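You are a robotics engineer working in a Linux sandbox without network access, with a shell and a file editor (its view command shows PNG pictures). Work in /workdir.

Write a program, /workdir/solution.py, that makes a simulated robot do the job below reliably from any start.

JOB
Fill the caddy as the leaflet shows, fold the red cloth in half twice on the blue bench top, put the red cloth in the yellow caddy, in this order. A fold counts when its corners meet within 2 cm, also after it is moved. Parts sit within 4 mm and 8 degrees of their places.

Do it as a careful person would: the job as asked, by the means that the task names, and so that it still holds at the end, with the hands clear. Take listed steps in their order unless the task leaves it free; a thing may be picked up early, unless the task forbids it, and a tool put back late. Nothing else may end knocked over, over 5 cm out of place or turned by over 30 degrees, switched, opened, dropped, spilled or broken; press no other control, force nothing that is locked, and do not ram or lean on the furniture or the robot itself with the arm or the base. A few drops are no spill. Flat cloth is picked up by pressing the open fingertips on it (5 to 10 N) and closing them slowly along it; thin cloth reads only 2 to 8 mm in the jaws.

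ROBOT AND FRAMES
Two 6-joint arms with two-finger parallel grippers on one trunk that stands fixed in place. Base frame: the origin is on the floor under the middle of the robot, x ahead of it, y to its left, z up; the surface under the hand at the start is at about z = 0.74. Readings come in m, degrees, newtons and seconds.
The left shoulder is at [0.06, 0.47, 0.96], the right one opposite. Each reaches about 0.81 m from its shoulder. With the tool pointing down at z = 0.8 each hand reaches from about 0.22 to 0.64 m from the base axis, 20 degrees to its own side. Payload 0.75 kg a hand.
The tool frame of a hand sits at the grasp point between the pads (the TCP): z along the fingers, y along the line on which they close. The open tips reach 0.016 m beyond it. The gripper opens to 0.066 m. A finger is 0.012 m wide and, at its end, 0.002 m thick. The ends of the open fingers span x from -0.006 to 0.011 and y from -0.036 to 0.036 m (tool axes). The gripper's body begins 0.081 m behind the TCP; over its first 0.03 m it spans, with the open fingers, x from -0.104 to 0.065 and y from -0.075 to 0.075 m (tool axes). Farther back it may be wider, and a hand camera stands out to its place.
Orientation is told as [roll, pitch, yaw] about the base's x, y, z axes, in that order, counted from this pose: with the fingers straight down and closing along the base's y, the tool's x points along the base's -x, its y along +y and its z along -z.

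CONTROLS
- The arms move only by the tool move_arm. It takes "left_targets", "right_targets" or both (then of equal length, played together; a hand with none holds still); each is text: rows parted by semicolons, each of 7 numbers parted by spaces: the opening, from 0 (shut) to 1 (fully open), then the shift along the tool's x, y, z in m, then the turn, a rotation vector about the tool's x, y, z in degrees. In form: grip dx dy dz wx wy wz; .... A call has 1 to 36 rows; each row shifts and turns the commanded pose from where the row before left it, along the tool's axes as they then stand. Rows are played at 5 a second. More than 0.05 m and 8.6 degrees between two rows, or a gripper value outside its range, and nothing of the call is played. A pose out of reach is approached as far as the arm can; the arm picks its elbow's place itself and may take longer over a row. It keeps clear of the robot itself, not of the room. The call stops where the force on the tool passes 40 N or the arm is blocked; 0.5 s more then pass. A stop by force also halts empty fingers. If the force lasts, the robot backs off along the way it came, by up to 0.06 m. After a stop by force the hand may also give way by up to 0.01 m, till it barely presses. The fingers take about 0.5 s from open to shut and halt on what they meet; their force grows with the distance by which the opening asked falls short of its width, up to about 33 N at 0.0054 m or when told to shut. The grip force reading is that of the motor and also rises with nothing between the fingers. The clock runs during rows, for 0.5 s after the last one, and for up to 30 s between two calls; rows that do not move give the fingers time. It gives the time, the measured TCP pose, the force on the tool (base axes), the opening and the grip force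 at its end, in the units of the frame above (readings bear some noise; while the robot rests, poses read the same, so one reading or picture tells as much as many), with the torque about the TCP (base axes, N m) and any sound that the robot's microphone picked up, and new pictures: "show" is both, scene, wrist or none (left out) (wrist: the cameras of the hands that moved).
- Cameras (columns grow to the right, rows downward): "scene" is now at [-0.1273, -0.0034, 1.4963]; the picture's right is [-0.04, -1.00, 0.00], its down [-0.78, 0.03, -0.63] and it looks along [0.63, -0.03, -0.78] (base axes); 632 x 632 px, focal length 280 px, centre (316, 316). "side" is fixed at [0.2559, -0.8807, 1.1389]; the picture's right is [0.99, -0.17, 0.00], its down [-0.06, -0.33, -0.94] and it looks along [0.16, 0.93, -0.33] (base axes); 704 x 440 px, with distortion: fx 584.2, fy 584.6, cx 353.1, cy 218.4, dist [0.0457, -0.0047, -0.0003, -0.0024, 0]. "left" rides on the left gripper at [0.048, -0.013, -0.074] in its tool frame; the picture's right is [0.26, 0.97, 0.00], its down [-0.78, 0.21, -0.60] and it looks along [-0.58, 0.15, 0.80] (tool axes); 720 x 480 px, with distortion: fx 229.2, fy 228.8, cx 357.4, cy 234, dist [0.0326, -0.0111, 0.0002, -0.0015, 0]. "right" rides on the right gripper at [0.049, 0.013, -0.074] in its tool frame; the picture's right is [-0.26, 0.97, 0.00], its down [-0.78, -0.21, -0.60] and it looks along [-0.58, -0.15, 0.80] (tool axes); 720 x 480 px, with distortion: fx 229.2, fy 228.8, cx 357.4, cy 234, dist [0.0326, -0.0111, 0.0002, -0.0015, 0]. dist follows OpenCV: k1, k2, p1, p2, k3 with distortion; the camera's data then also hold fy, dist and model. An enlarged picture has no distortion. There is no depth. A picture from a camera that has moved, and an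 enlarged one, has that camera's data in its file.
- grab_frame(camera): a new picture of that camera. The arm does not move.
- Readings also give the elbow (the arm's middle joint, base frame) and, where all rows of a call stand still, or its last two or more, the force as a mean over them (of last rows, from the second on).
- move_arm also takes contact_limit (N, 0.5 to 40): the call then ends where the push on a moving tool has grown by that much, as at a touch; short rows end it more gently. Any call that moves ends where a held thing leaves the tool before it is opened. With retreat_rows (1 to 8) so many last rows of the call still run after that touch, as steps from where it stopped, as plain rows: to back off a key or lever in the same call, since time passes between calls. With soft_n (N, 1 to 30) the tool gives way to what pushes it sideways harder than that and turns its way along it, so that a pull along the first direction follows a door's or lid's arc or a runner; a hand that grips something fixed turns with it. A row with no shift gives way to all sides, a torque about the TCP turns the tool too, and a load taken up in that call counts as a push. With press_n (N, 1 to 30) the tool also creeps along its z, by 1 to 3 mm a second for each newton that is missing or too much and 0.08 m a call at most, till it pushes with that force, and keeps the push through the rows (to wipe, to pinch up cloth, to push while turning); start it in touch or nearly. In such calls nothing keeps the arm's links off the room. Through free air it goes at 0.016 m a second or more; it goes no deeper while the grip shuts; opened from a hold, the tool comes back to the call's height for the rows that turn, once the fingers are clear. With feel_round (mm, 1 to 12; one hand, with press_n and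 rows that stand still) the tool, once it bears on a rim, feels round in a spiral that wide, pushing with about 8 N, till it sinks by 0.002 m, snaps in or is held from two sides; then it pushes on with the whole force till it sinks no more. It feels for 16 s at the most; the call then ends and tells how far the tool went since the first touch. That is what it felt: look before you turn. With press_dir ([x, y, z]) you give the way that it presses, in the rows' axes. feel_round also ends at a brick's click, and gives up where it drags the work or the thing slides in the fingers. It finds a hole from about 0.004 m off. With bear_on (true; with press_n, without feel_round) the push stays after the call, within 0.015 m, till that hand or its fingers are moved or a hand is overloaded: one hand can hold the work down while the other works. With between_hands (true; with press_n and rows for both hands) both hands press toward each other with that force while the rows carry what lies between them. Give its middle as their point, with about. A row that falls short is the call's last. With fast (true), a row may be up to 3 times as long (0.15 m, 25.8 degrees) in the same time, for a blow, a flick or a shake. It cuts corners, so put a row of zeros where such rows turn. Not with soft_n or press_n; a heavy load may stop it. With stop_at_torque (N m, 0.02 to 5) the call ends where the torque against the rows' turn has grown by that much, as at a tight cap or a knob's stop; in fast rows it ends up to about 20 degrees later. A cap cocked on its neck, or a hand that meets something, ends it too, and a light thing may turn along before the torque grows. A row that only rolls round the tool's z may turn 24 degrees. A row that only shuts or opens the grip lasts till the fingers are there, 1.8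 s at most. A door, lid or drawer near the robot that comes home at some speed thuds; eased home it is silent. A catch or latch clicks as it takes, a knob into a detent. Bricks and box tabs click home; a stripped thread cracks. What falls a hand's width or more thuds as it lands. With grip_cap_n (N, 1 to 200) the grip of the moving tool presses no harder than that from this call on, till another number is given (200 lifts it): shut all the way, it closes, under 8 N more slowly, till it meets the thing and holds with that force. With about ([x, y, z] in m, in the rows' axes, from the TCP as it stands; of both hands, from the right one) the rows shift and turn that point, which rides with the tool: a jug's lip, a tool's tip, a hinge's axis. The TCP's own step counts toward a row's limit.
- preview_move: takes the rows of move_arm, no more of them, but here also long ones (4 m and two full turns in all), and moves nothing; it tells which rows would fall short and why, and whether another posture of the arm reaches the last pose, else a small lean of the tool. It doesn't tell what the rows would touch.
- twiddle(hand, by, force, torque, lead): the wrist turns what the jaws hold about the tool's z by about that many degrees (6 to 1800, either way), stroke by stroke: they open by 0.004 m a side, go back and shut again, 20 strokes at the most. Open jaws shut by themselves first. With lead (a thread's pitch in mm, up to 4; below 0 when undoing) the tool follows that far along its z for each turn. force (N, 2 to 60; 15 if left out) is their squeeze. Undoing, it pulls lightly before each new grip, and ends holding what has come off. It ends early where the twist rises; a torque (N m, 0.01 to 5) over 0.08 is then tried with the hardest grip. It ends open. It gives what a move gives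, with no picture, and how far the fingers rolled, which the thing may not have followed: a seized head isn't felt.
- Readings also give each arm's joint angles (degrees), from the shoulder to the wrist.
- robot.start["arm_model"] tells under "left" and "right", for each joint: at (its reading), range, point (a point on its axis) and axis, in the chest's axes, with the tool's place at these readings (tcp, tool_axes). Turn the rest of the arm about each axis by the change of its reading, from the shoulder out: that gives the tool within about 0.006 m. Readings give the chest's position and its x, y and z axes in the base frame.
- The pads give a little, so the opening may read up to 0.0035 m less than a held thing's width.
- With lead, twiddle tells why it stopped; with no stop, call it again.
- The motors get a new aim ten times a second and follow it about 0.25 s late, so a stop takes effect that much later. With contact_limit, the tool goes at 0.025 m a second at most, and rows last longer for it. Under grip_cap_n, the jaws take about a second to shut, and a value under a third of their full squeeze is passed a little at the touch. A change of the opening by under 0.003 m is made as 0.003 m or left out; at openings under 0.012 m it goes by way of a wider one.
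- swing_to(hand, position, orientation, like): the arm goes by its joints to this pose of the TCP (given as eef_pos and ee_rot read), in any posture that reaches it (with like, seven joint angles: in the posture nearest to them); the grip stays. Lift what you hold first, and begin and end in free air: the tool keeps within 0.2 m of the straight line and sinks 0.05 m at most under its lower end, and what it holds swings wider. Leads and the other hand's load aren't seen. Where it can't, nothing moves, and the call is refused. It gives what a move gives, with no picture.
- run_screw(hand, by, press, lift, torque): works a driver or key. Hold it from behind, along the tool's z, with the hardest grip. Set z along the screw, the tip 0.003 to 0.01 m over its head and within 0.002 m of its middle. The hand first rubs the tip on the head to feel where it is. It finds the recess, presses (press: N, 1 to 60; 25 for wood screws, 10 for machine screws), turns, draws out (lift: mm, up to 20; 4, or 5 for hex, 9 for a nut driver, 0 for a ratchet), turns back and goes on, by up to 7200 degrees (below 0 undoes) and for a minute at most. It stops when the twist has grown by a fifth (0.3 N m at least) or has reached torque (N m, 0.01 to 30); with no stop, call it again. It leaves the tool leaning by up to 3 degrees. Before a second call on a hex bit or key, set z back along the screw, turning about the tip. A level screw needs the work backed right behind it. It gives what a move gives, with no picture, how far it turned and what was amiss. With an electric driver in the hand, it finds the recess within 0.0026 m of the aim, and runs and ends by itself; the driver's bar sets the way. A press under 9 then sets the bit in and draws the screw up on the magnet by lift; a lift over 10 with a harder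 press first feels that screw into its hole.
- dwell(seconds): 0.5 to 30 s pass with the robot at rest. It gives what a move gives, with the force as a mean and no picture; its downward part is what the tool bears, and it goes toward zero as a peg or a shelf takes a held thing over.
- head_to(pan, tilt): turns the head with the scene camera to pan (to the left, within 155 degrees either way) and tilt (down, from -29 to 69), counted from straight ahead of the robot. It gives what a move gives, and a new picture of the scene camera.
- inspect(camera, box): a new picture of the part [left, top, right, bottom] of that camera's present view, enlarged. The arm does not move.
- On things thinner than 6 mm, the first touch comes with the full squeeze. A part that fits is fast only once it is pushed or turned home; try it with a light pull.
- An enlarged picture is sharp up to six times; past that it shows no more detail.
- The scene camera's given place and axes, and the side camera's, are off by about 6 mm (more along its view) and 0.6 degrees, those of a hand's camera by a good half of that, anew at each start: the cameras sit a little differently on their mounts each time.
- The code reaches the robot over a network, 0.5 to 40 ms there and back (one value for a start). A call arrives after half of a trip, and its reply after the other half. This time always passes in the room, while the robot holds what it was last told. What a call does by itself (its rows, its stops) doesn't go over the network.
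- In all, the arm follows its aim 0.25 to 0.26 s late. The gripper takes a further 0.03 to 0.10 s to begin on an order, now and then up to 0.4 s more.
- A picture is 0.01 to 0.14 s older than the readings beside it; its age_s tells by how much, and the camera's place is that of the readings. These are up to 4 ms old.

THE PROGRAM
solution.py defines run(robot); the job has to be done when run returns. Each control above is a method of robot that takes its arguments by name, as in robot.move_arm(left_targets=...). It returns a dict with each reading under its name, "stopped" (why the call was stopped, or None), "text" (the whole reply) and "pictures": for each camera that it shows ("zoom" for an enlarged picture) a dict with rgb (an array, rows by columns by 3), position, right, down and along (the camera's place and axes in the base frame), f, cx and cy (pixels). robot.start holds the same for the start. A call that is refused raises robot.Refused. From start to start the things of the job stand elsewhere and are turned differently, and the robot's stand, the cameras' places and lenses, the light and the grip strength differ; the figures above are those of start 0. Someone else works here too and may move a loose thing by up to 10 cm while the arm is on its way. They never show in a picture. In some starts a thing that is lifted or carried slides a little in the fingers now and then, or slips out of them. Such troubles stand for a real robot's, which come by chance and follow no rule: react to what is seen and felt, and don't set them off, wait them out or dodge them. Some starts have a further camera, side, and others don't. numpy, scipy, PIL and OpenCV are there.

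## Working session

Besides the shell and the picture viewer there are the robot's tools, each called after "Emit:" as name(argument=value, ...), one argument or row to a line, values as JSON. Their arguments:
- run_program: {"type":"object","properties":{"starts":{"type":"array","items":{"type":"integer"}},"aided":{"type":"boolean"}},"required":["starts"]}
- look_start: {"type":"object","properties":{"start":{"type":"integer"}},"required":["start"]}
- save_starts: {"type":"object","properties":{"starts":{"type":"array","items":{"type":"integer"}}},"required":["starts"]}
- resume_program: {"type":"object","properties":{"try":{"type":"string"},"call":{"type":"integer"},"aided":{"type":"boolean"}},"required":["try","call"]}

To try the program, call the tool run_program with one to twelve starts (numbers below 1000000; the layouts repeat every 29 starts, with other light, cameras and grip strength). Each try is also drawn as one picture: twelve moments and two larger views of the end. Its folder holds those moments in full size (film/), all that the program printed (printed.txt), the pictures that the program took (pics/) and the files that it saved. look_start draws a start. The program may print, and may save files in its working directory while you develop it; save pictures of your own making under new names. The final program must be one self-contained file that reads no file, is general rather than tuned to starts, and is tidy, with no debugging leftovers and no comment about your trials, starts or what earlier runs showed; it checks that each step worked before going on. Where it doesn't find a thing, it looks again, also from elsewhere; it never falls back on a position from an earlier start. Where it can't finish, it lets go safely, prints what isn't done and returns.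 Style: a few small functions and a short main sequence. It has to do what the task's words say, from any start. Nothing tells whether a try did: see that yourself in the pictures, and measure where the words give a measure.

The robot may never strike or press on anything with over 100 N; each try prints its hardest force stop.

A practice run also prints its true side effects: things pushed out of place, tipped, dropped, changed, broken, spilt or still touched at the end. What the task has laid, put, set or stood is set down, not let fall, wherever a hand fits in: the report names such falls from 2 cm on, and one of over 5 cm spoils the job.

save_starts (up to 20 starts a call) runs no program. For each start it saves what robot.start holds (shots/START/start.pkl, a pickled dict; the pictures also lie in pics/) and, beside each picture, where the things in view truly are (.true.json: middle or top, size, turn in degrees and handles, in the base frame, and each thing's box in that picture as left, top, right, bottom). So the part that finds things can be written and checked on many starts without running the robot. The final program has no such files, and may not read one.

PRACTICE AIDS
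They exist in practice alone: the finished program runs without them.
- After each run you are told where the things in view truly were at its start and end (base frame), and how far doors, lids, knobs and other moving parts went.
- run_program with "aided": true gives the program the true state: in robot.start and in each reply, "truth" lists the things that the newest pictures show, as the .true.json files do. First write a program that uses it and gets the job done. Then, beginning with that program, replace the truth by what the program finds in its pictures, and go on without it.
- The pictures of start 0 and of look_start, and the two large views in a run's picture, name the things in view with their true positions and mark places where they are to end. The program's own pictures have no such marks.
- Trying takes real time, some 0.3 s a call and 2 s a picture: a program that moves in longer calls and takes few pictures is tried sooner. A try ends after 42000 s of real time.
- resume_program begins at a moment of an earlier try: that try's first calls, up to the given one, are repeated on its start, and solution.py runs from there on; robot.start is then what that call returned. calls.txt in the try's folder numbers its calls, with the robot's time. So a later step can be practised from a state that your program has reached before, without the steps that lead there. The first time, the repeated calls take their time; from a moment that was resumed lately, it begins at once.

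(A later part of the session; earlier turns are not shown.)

View /workdir/v/a.png

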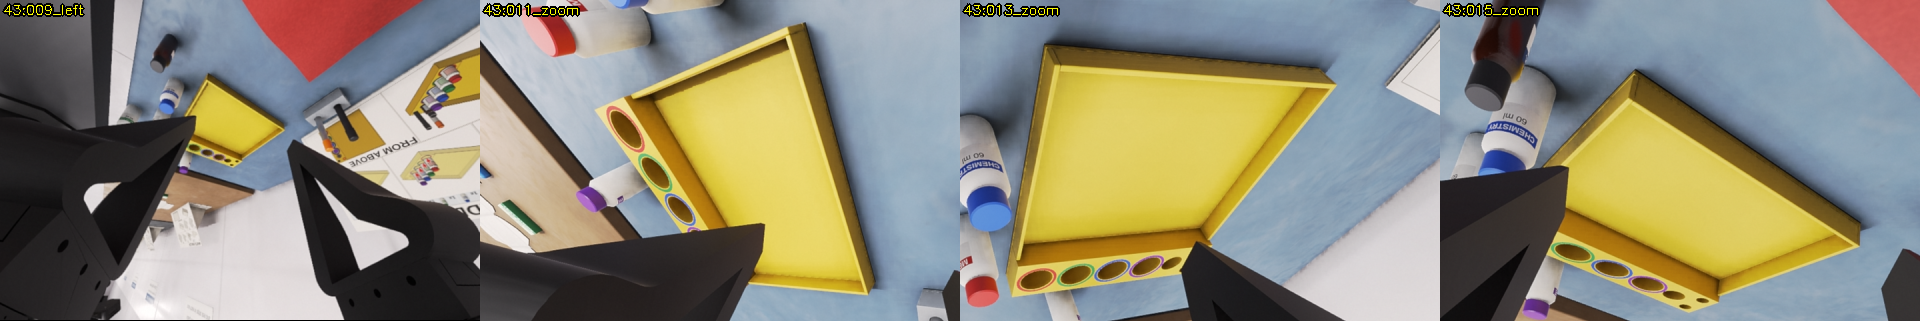

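```bash
cd /workdir && wc -l src/*.py && cat mkf.sh && cat strip.py && cat src/a_base.py src/c_arm.py
```

```text
   114 src/a_base.py
   117 src/b_item.py
   265 src/b_view.py
   380 src/c_arm.py
   303 src/d_fill.py
    24 src/e1.py
    11 src/e10.py
     6 src/e11.py
    12 src/e12.py
     7 src/e13.py
    14 src/e14.py
    15 src/e15.py
    23 src/e16.py
     5 src/e17.py
     5 src/e18.py
    35 src/e19.py
    23 src/e2.py
    23 src/e20.py
     6 src/e21.py
     6 src/e22.py
     6 src/e23.py
     6 src/e24.py
    29 src/e3.py
    22 src/e4.py
    41 src/e5.py
    40 src/e6.py
    16 src/e7.py
    20 src/e8.py
    32 src/e9.py
   104 src/e_haul.py
   357 src/f_fold.py
     7 src/g1.py
     7 src/g2.py
    12 src/g3.py
   100 src/g_main.py
    13 src/h1.py
    43 src/h2.py
    35 src/h3.py
    30 src/h4.py
    14 src/h5.py
    25 src/i1.py
     1 src/i2.py
    34 src/j1.py
     8 src/j2.py
    41 src/j3.py
    30 src/j4.py
    29 src/p_cloth.py
    52 src/q_cloth.py
     4 src/r1.py
     4 src/r2.py
     6 src/r3.py
     5 src/r4.py
    40 src/s_cloth.py
   117 src/t_cloth.py
    43 src/u_cloth.py
    31 src/v_cloth.py
    73 src/vis0.py
    82 src/w_cloth.py
   162 src/x_cloth.py
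    64 src/x_dev.py
    51 src/x_dev2.py
     9 src/x_resume.py
    63 src/xlib.py
    53 src/y_cloth.py
    54 src/z_cloth.py
  3409 total
#!/bin/bash
/workdir/mk.sh d_fill e_haul f_fold x_dev x_dev2 g_main x_resume
# strip.py: build the final, self-contained solution.py
import re,subprocess
s=''.join(open(f'/workdir/src/{n}.py').read().rstrip('\n')+'\n\n\n' for n in 'a_base b_view b_item c_arm d_fill e_haul f_fold g_main'.split())
s='\n'.join(l for l in s.split('\n') if '#DEV' not in l).rstrip('\n')+'\n'
open('/workdir/solution.py','w').write(s); compile(s,'s','exec')
print(len(s.split('\n')),'lines; longest',max(map(len,s.split('\n'))),'; leftovers',re.findall(r"\b(?:V\[|TRUTH|keep\(|say\(|mm\()",s))
"""Fill the sampling caddy, fold the cloth twice and lay it in the caddy.

Poses are 4 x 4 matrices in the base frame; lengths are in metres.
"""
import collections
import contextlib
import itertools
import re

import cv2
import numpy as np
from scipy.spatial.transform import Rotation

inv, norm, rad = np.linalg.inv, np.linalg.norm, np.radians
UP = np.array([0.0, 0.0, 1.0])
DOWN = np.diag([-1.0, 1.0, -1.0])   # the tool's axes with the fingers straight down
TIP = np.array([[1, 0, 0, 0.0025], [0, 1, 0, 0], [0, 0, 1, 0.016], [0, 0, 0, 1]])   # between the fingertips
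BENCH = 0.74
RIM = 0.034                         # height of the caddy's block of holes
WALL = 0.0255                       # height of the caddy's walls
FLOOR = 0.005                       # height of the caddy's floor
BAY = np.array([-0.028, 0, FLOOR])  # the middle of the caddy's open bay
HOLES = {                           # x, y and radius in the caddy's frame, as the leaflet shows
    "red": (0.1, -0.099, 0.0185), "green": (0.1, -0.052, 0.0185),
    "blue": (0.1, -0.005, 0.0185), "purple": (0.1, 0.042, 0.0185),
    "spirit": (0.1, 0.079, 0.0134), "thermometer": (0.0825, 0.109, 0.0077),
    "marker": (0.1175, 0.109, 0.0077)}


class Trouble(Exception):
    """A step did not work."""


# ---------------------------------------------------------------- geometry

def turn(vector):
    return Rotation.from_rotvec(vector).as_matrix()


def frame(axes=np.eye(3), origin=(0, 0, 0)):
    pose = np.eye(4)
    pose[:3, :3], pose[:3, 3] = axes, origin
    return pose


def nudge(step):
    """The pose of a shift and a rotation vector."""
    return frame(turn(step[3:6]), step[:3])


def twist(pose):
    return np.r_[pose[:3, 3], Rotation.from_matrix(pose[:3, :3]).as_rotvec()]


def apply(pose, points):
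    return np.asarray(points) @ pose[:3, :3].T + pose[:3, 3]


def apply_each(poses, edges):
    return np.einsum("kij,snj->skni", poses[:, :3, :3], edges) + poses[:, None, :3, 3]


def shifted(pose, by):
    return frame(pose[:3, :3], pose[:3, 3] + by)


def gap(start, goal):
    """Shift and rotation vector from one pose to another, in base axes."""
    return np.r_[(goal - start)[:3, 3], twist(goal @ inv(start))[3:]]


def blend(start, goal, share):
    step = gap(start, goal) * share
    return frame(turn(step[3:]) @ start[:3, :3], start[:3, 3] + step[:3])


def unit(vector):
    return vector / (norm(vector, axis=-1, keepdims=True) + 1e-12)


def heading(vector):
    return np.arctan2(vector[1], vector[0])


def along(angle):
    return np.array([np.cos(angle), np.sin(angle), 0.0])


def tool_pose(point, yaw, tilt=0.0):
    """The fingers lean from straight down toward `yaw` and close level, across it."""
    return frame(turn(UP * yaw) @ turn([0, -tilt, 0]) @ DOWN, point)


def tip_pose(point, yaw, tilt=0.0, roll=0.0):
    """The same with the fingertips at the point, and rolled about the level line along `yaw`."""
    return frame(turn(along(yaw) * roll) @ tool_pose(point, yaw, tilt)[:3, :3], point) @ inv(TIP)


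def leaned(pose, spin):
    """A tool's pose turned about its fingertips."""
    tips = pose @ TIP
    return frame(turn(spin) @ tips[:3, :3], tips[:3, 3]) @ inv(TIP)


def on_bench(point, yaw=0.0):
    return frame(turn(UP * yaw), (point[0], point[1], BENCH))


def slopes(function, at):
    """The value of a function and its Jacobian."""
    value = function(at)
    return value, np.stack([(function(at + 1e-5 * e) - value) / 1e-5 for e in np.eye(len(at))], 1)


# ---------------------------------------------------------------- the arms

JOINTS = [0, 1, 3, 4, 5, 6]
STRETCH = 0.588                     # the wrist's greatest working distance from the shoulder
STIFFNESS = np.array([43, 150, 130, 10, 37, 10])   # of the joints, N m per radian
WRIST = 0.2                         # from the wrist to the TCP


class Arm:
    """One arm. It learns how the true hand differs from the readings and makes up for friction."""

    def __init__(self, cell, side):
        self.cell, self.side = cell, side
        model, chest = cell.reply["arm_model"][side], np.array(cell.reply["chest position"])
        self.pivots = np.array(model["point"])[JOINTS] + chest
        self.axes = unit(np.array(model["axis"])[JOINTS])
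        self.zero = rad(model["at"])[JOINTS]
        self.limits = rad(model["range"])[JOINTS]
        self.rest = frame(Rotation.from_matrix(np.transpose(model["tool_axes"])).as_matrix(), model["tcp"] + chest)
        self.shoulder = self.pivots[1]
        self.aim = self.read()
        self.mount = inv(self.aim) @ cell.lenses[side].told
        # Errors: six joint offsets, the camera's mount, and the arm's place in the scene camera's frame.
        self.errors = np.zeros(16)
        self.doubt = np.diag(np.square([0.01, 0.012, 0.02, 0.04, 0.03, 0.04, *MOUNT_SPREAD, 0.008, 0.008, 0.002, 0.01]))
        self.leaning = np.zeros(6)  # the way each joint moved last
        self.stopped = False
        self.grip = 1.0
        self.held = None            # the pose of a held part in the tool's frame

    def reading(self, name):
        return self.cell.reply[f"{self.side}_{name}"]

    def read(self):
        axes = Rotation.from_euler("xyz", self.reading("ee_rot"), degrees=True).as_matrix()
        return frame(axes @ DOWN, self.reading("eef_pos"))

    def chain(self, angles):
        """The tool's pose at these joint angles, and its Jacobian."""
        pose, pivots, axes = np.eye(4), [], []
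        for pivot, axis, spin in zip(self.pivots, self.axes, turn(self.axes * (angles - self.zero)[:, None])):
            pivots.append(apply(pose, pivot))
            axes.append(pose[:3, :3] @ axis)
            pose = pose @ frame(spin, pivot - spin @ pivot)
        pose = pose @ self.rest
        return pose, np.c_[np.cross(axes, pose[:3, 3] - pivots), axes].T

    def solve(self, goal, angles):
        """Joint angles near the given ones that reach the goal, or come within a centimetre of it."""
        for damping in np.repeat([1e-6, 1e-3], 30):
            pose, jacobian = self.chain(angles)
            miss = gap(pose, goal)
            if norm(miss) < 2e-5:
                return angles
            step = np.linalg.solve(jacobian.T @ jacobian + damping * np.eye(6), jacobian.T @ miss)
            angles = angles + step * min(1, 0.3 / norm(step))
        if norm(miss) > 0.01:
            raise Trouble(f"the {self.side} hand can't reach {goal[:3, 3].round(2)}")
        return angles

    def angles(self):
        return self.solve(self.read(), rad(self.reading("joint angles"))[JOINTS])

    def stand(self, errors):
        return frame(turn(UP * errors[15]), errors[12:15] + self.shoulder) @ frame(origin=-self.shoulder)

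    def hand(self, angles=None, errors=None):
        """The true pose of the tool."""
        errors = self.errors if errors is None else errors
        return self.stand(errors) @ self.chain((self.angles() if angles is None else angles) + errors[:6])[0]

    def tip(self):
        return (self.hand() @ TIP)[:3, 3]

    def eye(self, angles=None, errors=None):
        """The true pose of the hand's camera."""
        return self.hand(angles, errors) @ self.mount @ nudge((self.errors if errors is None else errors)[6:12])

    def motors(self, goal, near):
        """The joint readings at which the tool truly is at the goal."""
        return self.solve(inv(self.stand(self.errors)) @ goal, near + self.errors[:6]) - self.errors[:6]

    def learn(self, mismatch, noise):
        """Update the errors so that a measurement's mismatch shrinks (a Kalman step)."""
        miss, slope = slopes(mismatch, self.errors)
        gain = self.doubt @ slope.T @ inv(slope @ self.doubt @ slope.T + noise)
        self.errors = self.errors - gain @ miss
        self.doubt = self.doubt - gain @ slope @ self.doubt + np.diag([1e-6] * 6 + [0] * 10)

    def learn_eye(self, eye, information):
        angles = self.angles()
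        self.learn(lambda errors: twist(inv(eye) @ self.eye(angles, errors)),
                   inv(information + np.eye(6)) + np.diag(np.repeat([0.0008, 0.0025], 3) ** 2))

    def lag(self, angles, leaning):
        """How far the joints rest from their aims, by weight and by friction."""
        lever = norm(self.chain(angles)[0][:2, 3] - self.shoulder[:2]) - 0.05 * abs(np.sin(angles[[1, 2, 4]].sum()))
        sag = np.array([0, 2.8 * lever, 0.35, 0, 0, 0])
        return rad(sag - leaning * np.array([0.13, 0.15 + 1.8 * lever, 0.55, 0.2, 0.3, 0.25]))

    def bearing(self, point):
        return heading(point - self.shoulder)

    def stretch(self, pose):
        return norm(pose[:3, 3] - WRIST * pose[:3, 2] - self.shoulder)

    def reaches(self, pose):
        return self.stretch(pose) <= STRETCH

    def bend(self, pose):
        """The sine of the angle by which the tool points below the forearm; near 0 the wrist would spin."""
        wrist = pose[:3, 3] - WRIST * pose[:3, 2] - self.shoulder
        slope = np.arcsin(wrist[2] / norm(wrist)) - np.arccos(min(norm(wrist) / 0.6, 1))
        return unit(wrist[:2]) @ pose[:2, 2] * np.sin(slope) - pose[2, 2] * np.cos(slope)

    def least_tilt(self, point):
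        """The least lean from straight down with which the tool reaches a point (inf: it can't)."""
        return next((tilt for tilt in rad(np.arange(0, 71, 2))
                     if self.reaches(tool_pose(point, self.bearing(point), tilt))), np.inf)

    def raised(self, pose, height):
        """A pose lifted by some height, and drawn toward the shoulder as far as the arm needs."""
        pose = shifted(pose, UP * height)
        while not self.reaches(pose):
            pose = shifted(pose, -0.005 * along(self.bearing(pose[:3, 3])))
        return pose

    def eased(self, pose):
        """A pose leaned about its fingertips as far as the arm needs to reach it."""
        axis = unit(np.cross(pose[:3, 2], pose[:3, 3] - self.shoulder))
        for angle in rad(np.arange(70)):
            if self.reaches(leaned(pose, axis * angle)):
                return leaned(pose, axis * angle)
        raise Trouble(f"the {self.side} hand can't reach {pose[:3, 3].round(2)}")

    def aims(self, path):
        """The poses to command so that the tool truly follows a path."""
        angles = self.angles()
        bias = 0 if self.stopped else angles - self.solve(self.aim, angles) - self.lag(angles, self.leaning)
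        aims = []
        for pose in path:
            ahead = self.motors(pose, angles)
            self.leaning = np.where(np.abs(ahead - angles) > rad(0.04), np.sign(ahead - angles), self.leaning)
            angles = ahead
            aims.append(self.chain(angles - self.lag(angles, self.leaning) - bias)[0])
        return aims

    def move(self, *goals, **options):
        return self.cell.move({self: goals}, **options)

    def settle(self, goal, within=0.002, tries=4):
        for _ in range(tries):
            if norm(gap(self.hand(), goal) * np.repeat([1, 0.1], 3)) < within:
                break
            self.move(goal)

    def jaws(self, *openings, **options):
        """Work the fingers, one row for each opening, while the tool stays."""
        return self.cell.play({self: [(self.aim, opening) for opening in openings]}, **options)

    def loaded(self, aim, force):
        """The aim with which the soft joints push by a further force."""
        angles = self.solve(aim, self.angles())
        return self.chain(angles + force @ self.chain(angles)[1][:3] / STIFFNESS)[0]

    def press(self, pose, newtons, way=-UP):
        """Bear on the bench with the fingertips of a pose, learning where it is. Gives the aim without the push."""
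        for _ in range(5):
            self.settle(shifted(pose, -way * 0.012), 0.003)
            self.move(pose, step=0.004)
            light = self.aim
            self.touched=self.hand() #DEV
            self.cell.play({self: [(self.loaded(light, way * newtons * share), self.grip) for share in (0.4, 0.7, 1, 1)]})
            angles, miss = self.angles(), (self.hand() - pose) @ TIP
            print('felt',way[1:],mm(miss[:3,3]),self.reading('force')) #DEV
            self.learn(lambda errors: way @ ((self.hand(angles, errors) - pose) @ TIP)[:3, 3:], [[0.001 ** 2]])
            if abs(way @ miss[:3, 3]) < 0.0025:
                return light
            self.cell.play({self: [(light, self.grip)]})
        raise Trouble(f"the {self.side} hand doesn't find the bench")

    def creep(self, point, shift):
        """Shift a point of the tool by a few millimetres, without reversing the shoulder or elbow.
        Gives the shift that is due."""
        angles = self.angles()
        pose, jacobian = self.chain(angles + self.errors[:6])
        lever = jacobian[:3] + np.cross(jacobian[3:].T, pose[:3, :3] @ point).T
        step = np.linalg.solve(jacobian, [0, 0, shift[2], 0, 0, 0])
        onward = np.where(np.isin(range(6), (1, 2)) & (step * self.leaning < 0), 0, step)
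        if 0.4 * shift[2] ** 2 < lever[2] @ onward * shift[2] < 2 * shift[2] ** 2:
            step = onward
        sideways = lever[:2, [0, 4]]
        step[[0, 4]] += np.linalg.solve(sideways.T @ sideways + 0.005 * np.eye(2), sideways.T @ (shift - lever @ step)[:2])
        before, self.leaning = self.leaning, np.where(np.abs(step) > rad(0.03), np.sign(step), self.leaning)
        slack = 0.8 * (self.lag(angles, before) - self.lag(angles, self.leaning))
        self.cell.play({self: [(self.chain(self.solve(self.aim, angles) + step + slack)[0], self.grip)]})
        return lever @ step

    def posture(self, goal):
        """The joint readings for a pose, with the elbow up and all joints within their ranges."""
        side = 1 if self.side == "left" else -1
        bearing = self.bearing(goal[:3, 3])
        spin = (bearing - heading(goal[:3, 1]) + 1.5 * np.pi) % (2 * np.pi) - np.pi
        angles = self.motors(goal, np.array([-side * bearing, 0.4, 1.3, 0, 1.2, -side * spin]))
        if np.any(np.abs(angles - self.limits.mean(1)) > np.diff(self.limits)[:, 0] / 2 - rad(4)):
            raise Trouble(f"the {self.side} arm has no posture for {goal[:3, 3].round(2)}")
        return angles

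    def swing(self, goal):
        """Go through free air to a pose, by the joints; this also tells the arm's aim anew."""
        angles = self.posture(goal)
        self.leaning = np.sign(angles - self.angles())
        aim = self.chain(angles - self.lag(angles, self.leaning))[0]
        euler = Rotation.from_matrix(aim[:3, :3] @ DOWN).as_euler("xyz", degrees=True)
        try:
            self.cell.call("swing_to", hand=self.side, position=aim[:3, 3].tolist(), orientation=euler.tolist(),
                           like=np.insert(np.degrees(angles), 2, 0).tolist())
            self.aim, self.stopped = aim, False
        except self.cell.robot.Refused:
            self.carry(goal)

    def carry(self, goal):
        """Go gently to a pose by the joints, never below the lower end."""
        start, end = self.angles(), self.posture(goal)
        count = int(np.abs(end - start).max() / rad(5)) + 2
        path = [self.hand(angles) for angles in np.linspace(start, end, count)]
        low = min(path[0][2, 3], goal[2, 3])
        self.move(*(shifted(pose, UP * max(0, low - pose[2, 3])) for pose in path[1:]))

    def park(self):
        side = 1 if self.side == "left" else -1
        aside = tool_pose((0.27, 0.62 * side, 1.08), rad(35 * side))
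        if norm(gap(self.hand(), aside)[:3]) > 0.05:
            self.swing(aside)

    def look(self, points=None):
        """A picture of the hand's camera, enlarged on the points if any are given."""
        view = self.cell.picture(self.side, self.eye(), points)
        view.pose = self.eye()
        return view

    def sight_fingers(self):
        """Learn how the camera sits, from the open fingers in its picture. Tells whether they were seen clearly."""
        x, information, met = fit_fingers(self.look(), self.mount)
        print('fingers',self.side,met.mean().round(2),(x*U).round(1)) #DEV
        if met.mean() > 0.7:
            self.learn(lambda errors: errors[6:12] - x, inv(information + np.eye(6)) + np.diag(np.square(MOUNT_SPREAD / 6)))
        return met.mean() > 0.7

    def sight(self, points=None, least=80):
        """Measure the camera's pose on the caddy, and learn from it if at least so many edges are met."""
        view, caddy, fresh = self.look(points), self.cell.caddy, self.doubt[3:6, 3:6].trace() > 1e-3
        if fresh:
            spins = turn(rad(list(itertools.product(range(-8, 9), range(-8, 9), range(-6, 7, 2)))))
            seen = best_overlap(view, np.array([view.pose @ frame(s) @ inv(view.pose) @ caddy for s in spins]))
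            view.pose = caddy @ inv(seen) @ view.pose
        eye, information, met = fit_caddy(view, caddy)
        print('calib',self.side,met.sum(),(gap(view.pose,eye)*U).round(1)) #DEV
        if met.sum() >= least and (fresh or norm(gap(view.pose, eye)[:3]) < 0.025):
            self.learn_eye(eye, information)


def short_rows(rows):
    """Each arm's list of (pose, opening), with long steps cut into those that a call allows."""
    short, aims = {arm: [] for arm in rows}, [arm.aim for arm in rows]
    for row in zip(*rows.values()):
        steps = [gap(aim, pose) for aim, (pose, _) in zip(aims, row)]
        parts = 1 + int(max(max(norm(step[:3]) / 0.049, norm(step[3:]) / rad(8.4)) for step in steps))
        for arm, aim, (pose, opening) in zip(rows, aims, row):
            short[arm] += [(blend(aim, pose, (i + 1) / parts), opening) for i in range(parts)]
        aims = [pose for pose, _ in row]
    return short


def row_text(aim, rows):
    steps = [twist(inv(a) @ b) * np.repeat([1, 180 / np.pi], 3) for a, b in itertools.pairwise([aim, *(pose for pose, _ in rows)])]
    return ";".join(" ".join(f"{value:.5f}" for value in [opening, *step]) for step, (_, opening) in zip(steps, rows))


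class Cell:
    """The robot and what it knows of the bench."""

    def __init__(self, robot):
        self.robot, self.reply = robot, robot.start
        self.lenses = {name: View(picture) for name, picture in robot.start["pictures"].items()}
        self.left, self.right = self.arms = [Arm(self, side) for side in ("left", "right")]
        self.scene_error = np.eye(4)
        self.caddy = None           # its pose

    def call(self, control, **arguments):
        reply = getattr(self.robot, control)(**arguments)
        if "left_eef_pos" in reply:
            self.reply = reply
        return reply

    def picture(self, camera, pose, points):
        if points is None:
            return View(self.call("grab_frame", camera=camera)["pictures"][camera])
        self.lenses[camera].pose = pose
        return View(self.call("inspect", camera=camera, box=self.lenses[camera].box(points))["pictures"]["zoom"])

    def scene(self, points=None):
        """A picture of the scene camera, enlarged on the points if any are given."""
        view = self.picture("scene", self.scene_error @ self.lenses["scene"].told, points)
        view.pose = self.scene_error @ view.told
        return view

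    def clear(self):
        """Take the empty hands out of the scene camera's view."""
        for arm in self.arms:
            if arm.grip > 0:
                arm.park()

    def turn_head(self, pan):
        """Turn the scene camera, which keeps the error of its mount. Gives its picture."""
        before, view = self.lenses["scene"].told, View(self.call("head_to", pan=pan, tilt=50)["pictures"]["scene"])
        self.scene_error = view.told @ inv(before) @ self.scene_error @ before @ inv(view.told)
        self.lenses["scene"], view.pose = view, self.scene_error @ view.told
        return view

    def play(self, rows, **options):
        """Command each arm's list of (pose, opening). Cloth that gathers in the fingers can end a call
        as if it had left them; then the rest is played anew."""
        for _ in range(20):
            rows = short_rows(rows)
            count = min(36, *map(len, rows.values()))
            reply = self.call("move_arm", **options,
                              **{f"{arm.side}_targets": row_text(arm.aim, rows[arm][:count]) for arm in rows})
            stop = reply["stopped"]
            for arm in rows:
                aim, arm.grip = rows[arm][count - 1]
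                arm.aim, arm.stopped = arm.read() if stop else aim, bool(stop)
            if stop and ("left the tool" not in stop or any(arm.held is not None for arm in rows)):
                raise Trouble(stop)
            done = min(int(re.search(r"\d+", stop)[0]), count) - 1 if stop else count
            rows = {arm: todo[done:] for arm, todo in rows.items()}
            if not all(rows.values()):
                return
        raise Trouble("the cloth keeps slipping")

    def move(self, goals, step=0.035, **options):
        """Take arms together along straight lines through their lists of true poses."""
        paths, starts = {arm: [] for arm in goals}, [arm.hand() for arm in goals]
        for ends in zip(*goals.values()):
            steps = [gap(a, b) for a, b in zip(starts, ends)]
            parts = 1 + int(max(max(norm(s[:3]) / step, norm(s[3:]) / rad(7)) for s in steps))
            for arm, a, b in zip(goals, starts, ends):
                paths[arm] += [blend(a, b, (i + 1) / parts) for i in range(parts)]
            starts = ends
        return self.play({arm: [(aim, arm.grip) for aim in arm.aims(path)] for arm, path in paths.items()}, **options)


def caddy_corners(caddy, margin=0.0):
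    return apply(caddy, list(itertools.product((-0.13 - margin, 0.13 + margin), (-0.124 - margin, 0.124 + margin), (0, RIM))))


def survey(cell):
    """Find the caddy, and level the scene camera on it."""
    cell.clear()
    for pan in (0, -20, 20):
        with contextlib.suppress(Trouble):
            seen = find_caddy(cell.scene(caddy_corners(spot_caddy(cell.turn_head(pan)), 0.05)))
            cell.caddy = on_bench(seen[:3, 3], heading(seen[:, 0]))
            cell.scene_error = cell.caddy @ inv(seen) @ cell.scene_error
            return
    raise Trouble("the caddy isn't seen")


def calibrate(arm):
    """Look at the fingers, and at the caddy from several postures, to learn the arm's errors."""
    middle, mount_known = arm.cell.caddy[:3, 3], False
    bearing, distance = arm.bearing(middle), min(norm((middle - arm.shoulder)[:2]), 0.68)
    arm.jaws(1)
    for height, back, swerve, spin in ((0.28, 0.1, 0, 0), (0.2, 0.06, 0.12, -50), (0.2, 0.06, -0.12, 50), (0.24, 0.2, 0, 0)):
        point = on_bench(arm.shoulder + along(bearing + swerve) * (distance - back))[:3, 3] + UP * height
        tilt = max(min(np.arctan2(norm((middle - point)[:2]), height) - rad(25), rad(36)), arm.least_tilt(point))
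        arm.swing(tool_pose(point, heading(middle - point), tilt) @ frame(turn(UP * rad(spin))))
        mount_known = mount_known or arm.sight_fingers()
        arm.sight(caddy_corners(arm.cell.caddy, 0.04) if arm.doubt[3:6, 3:6].trace() < 1e-3 else None)
```

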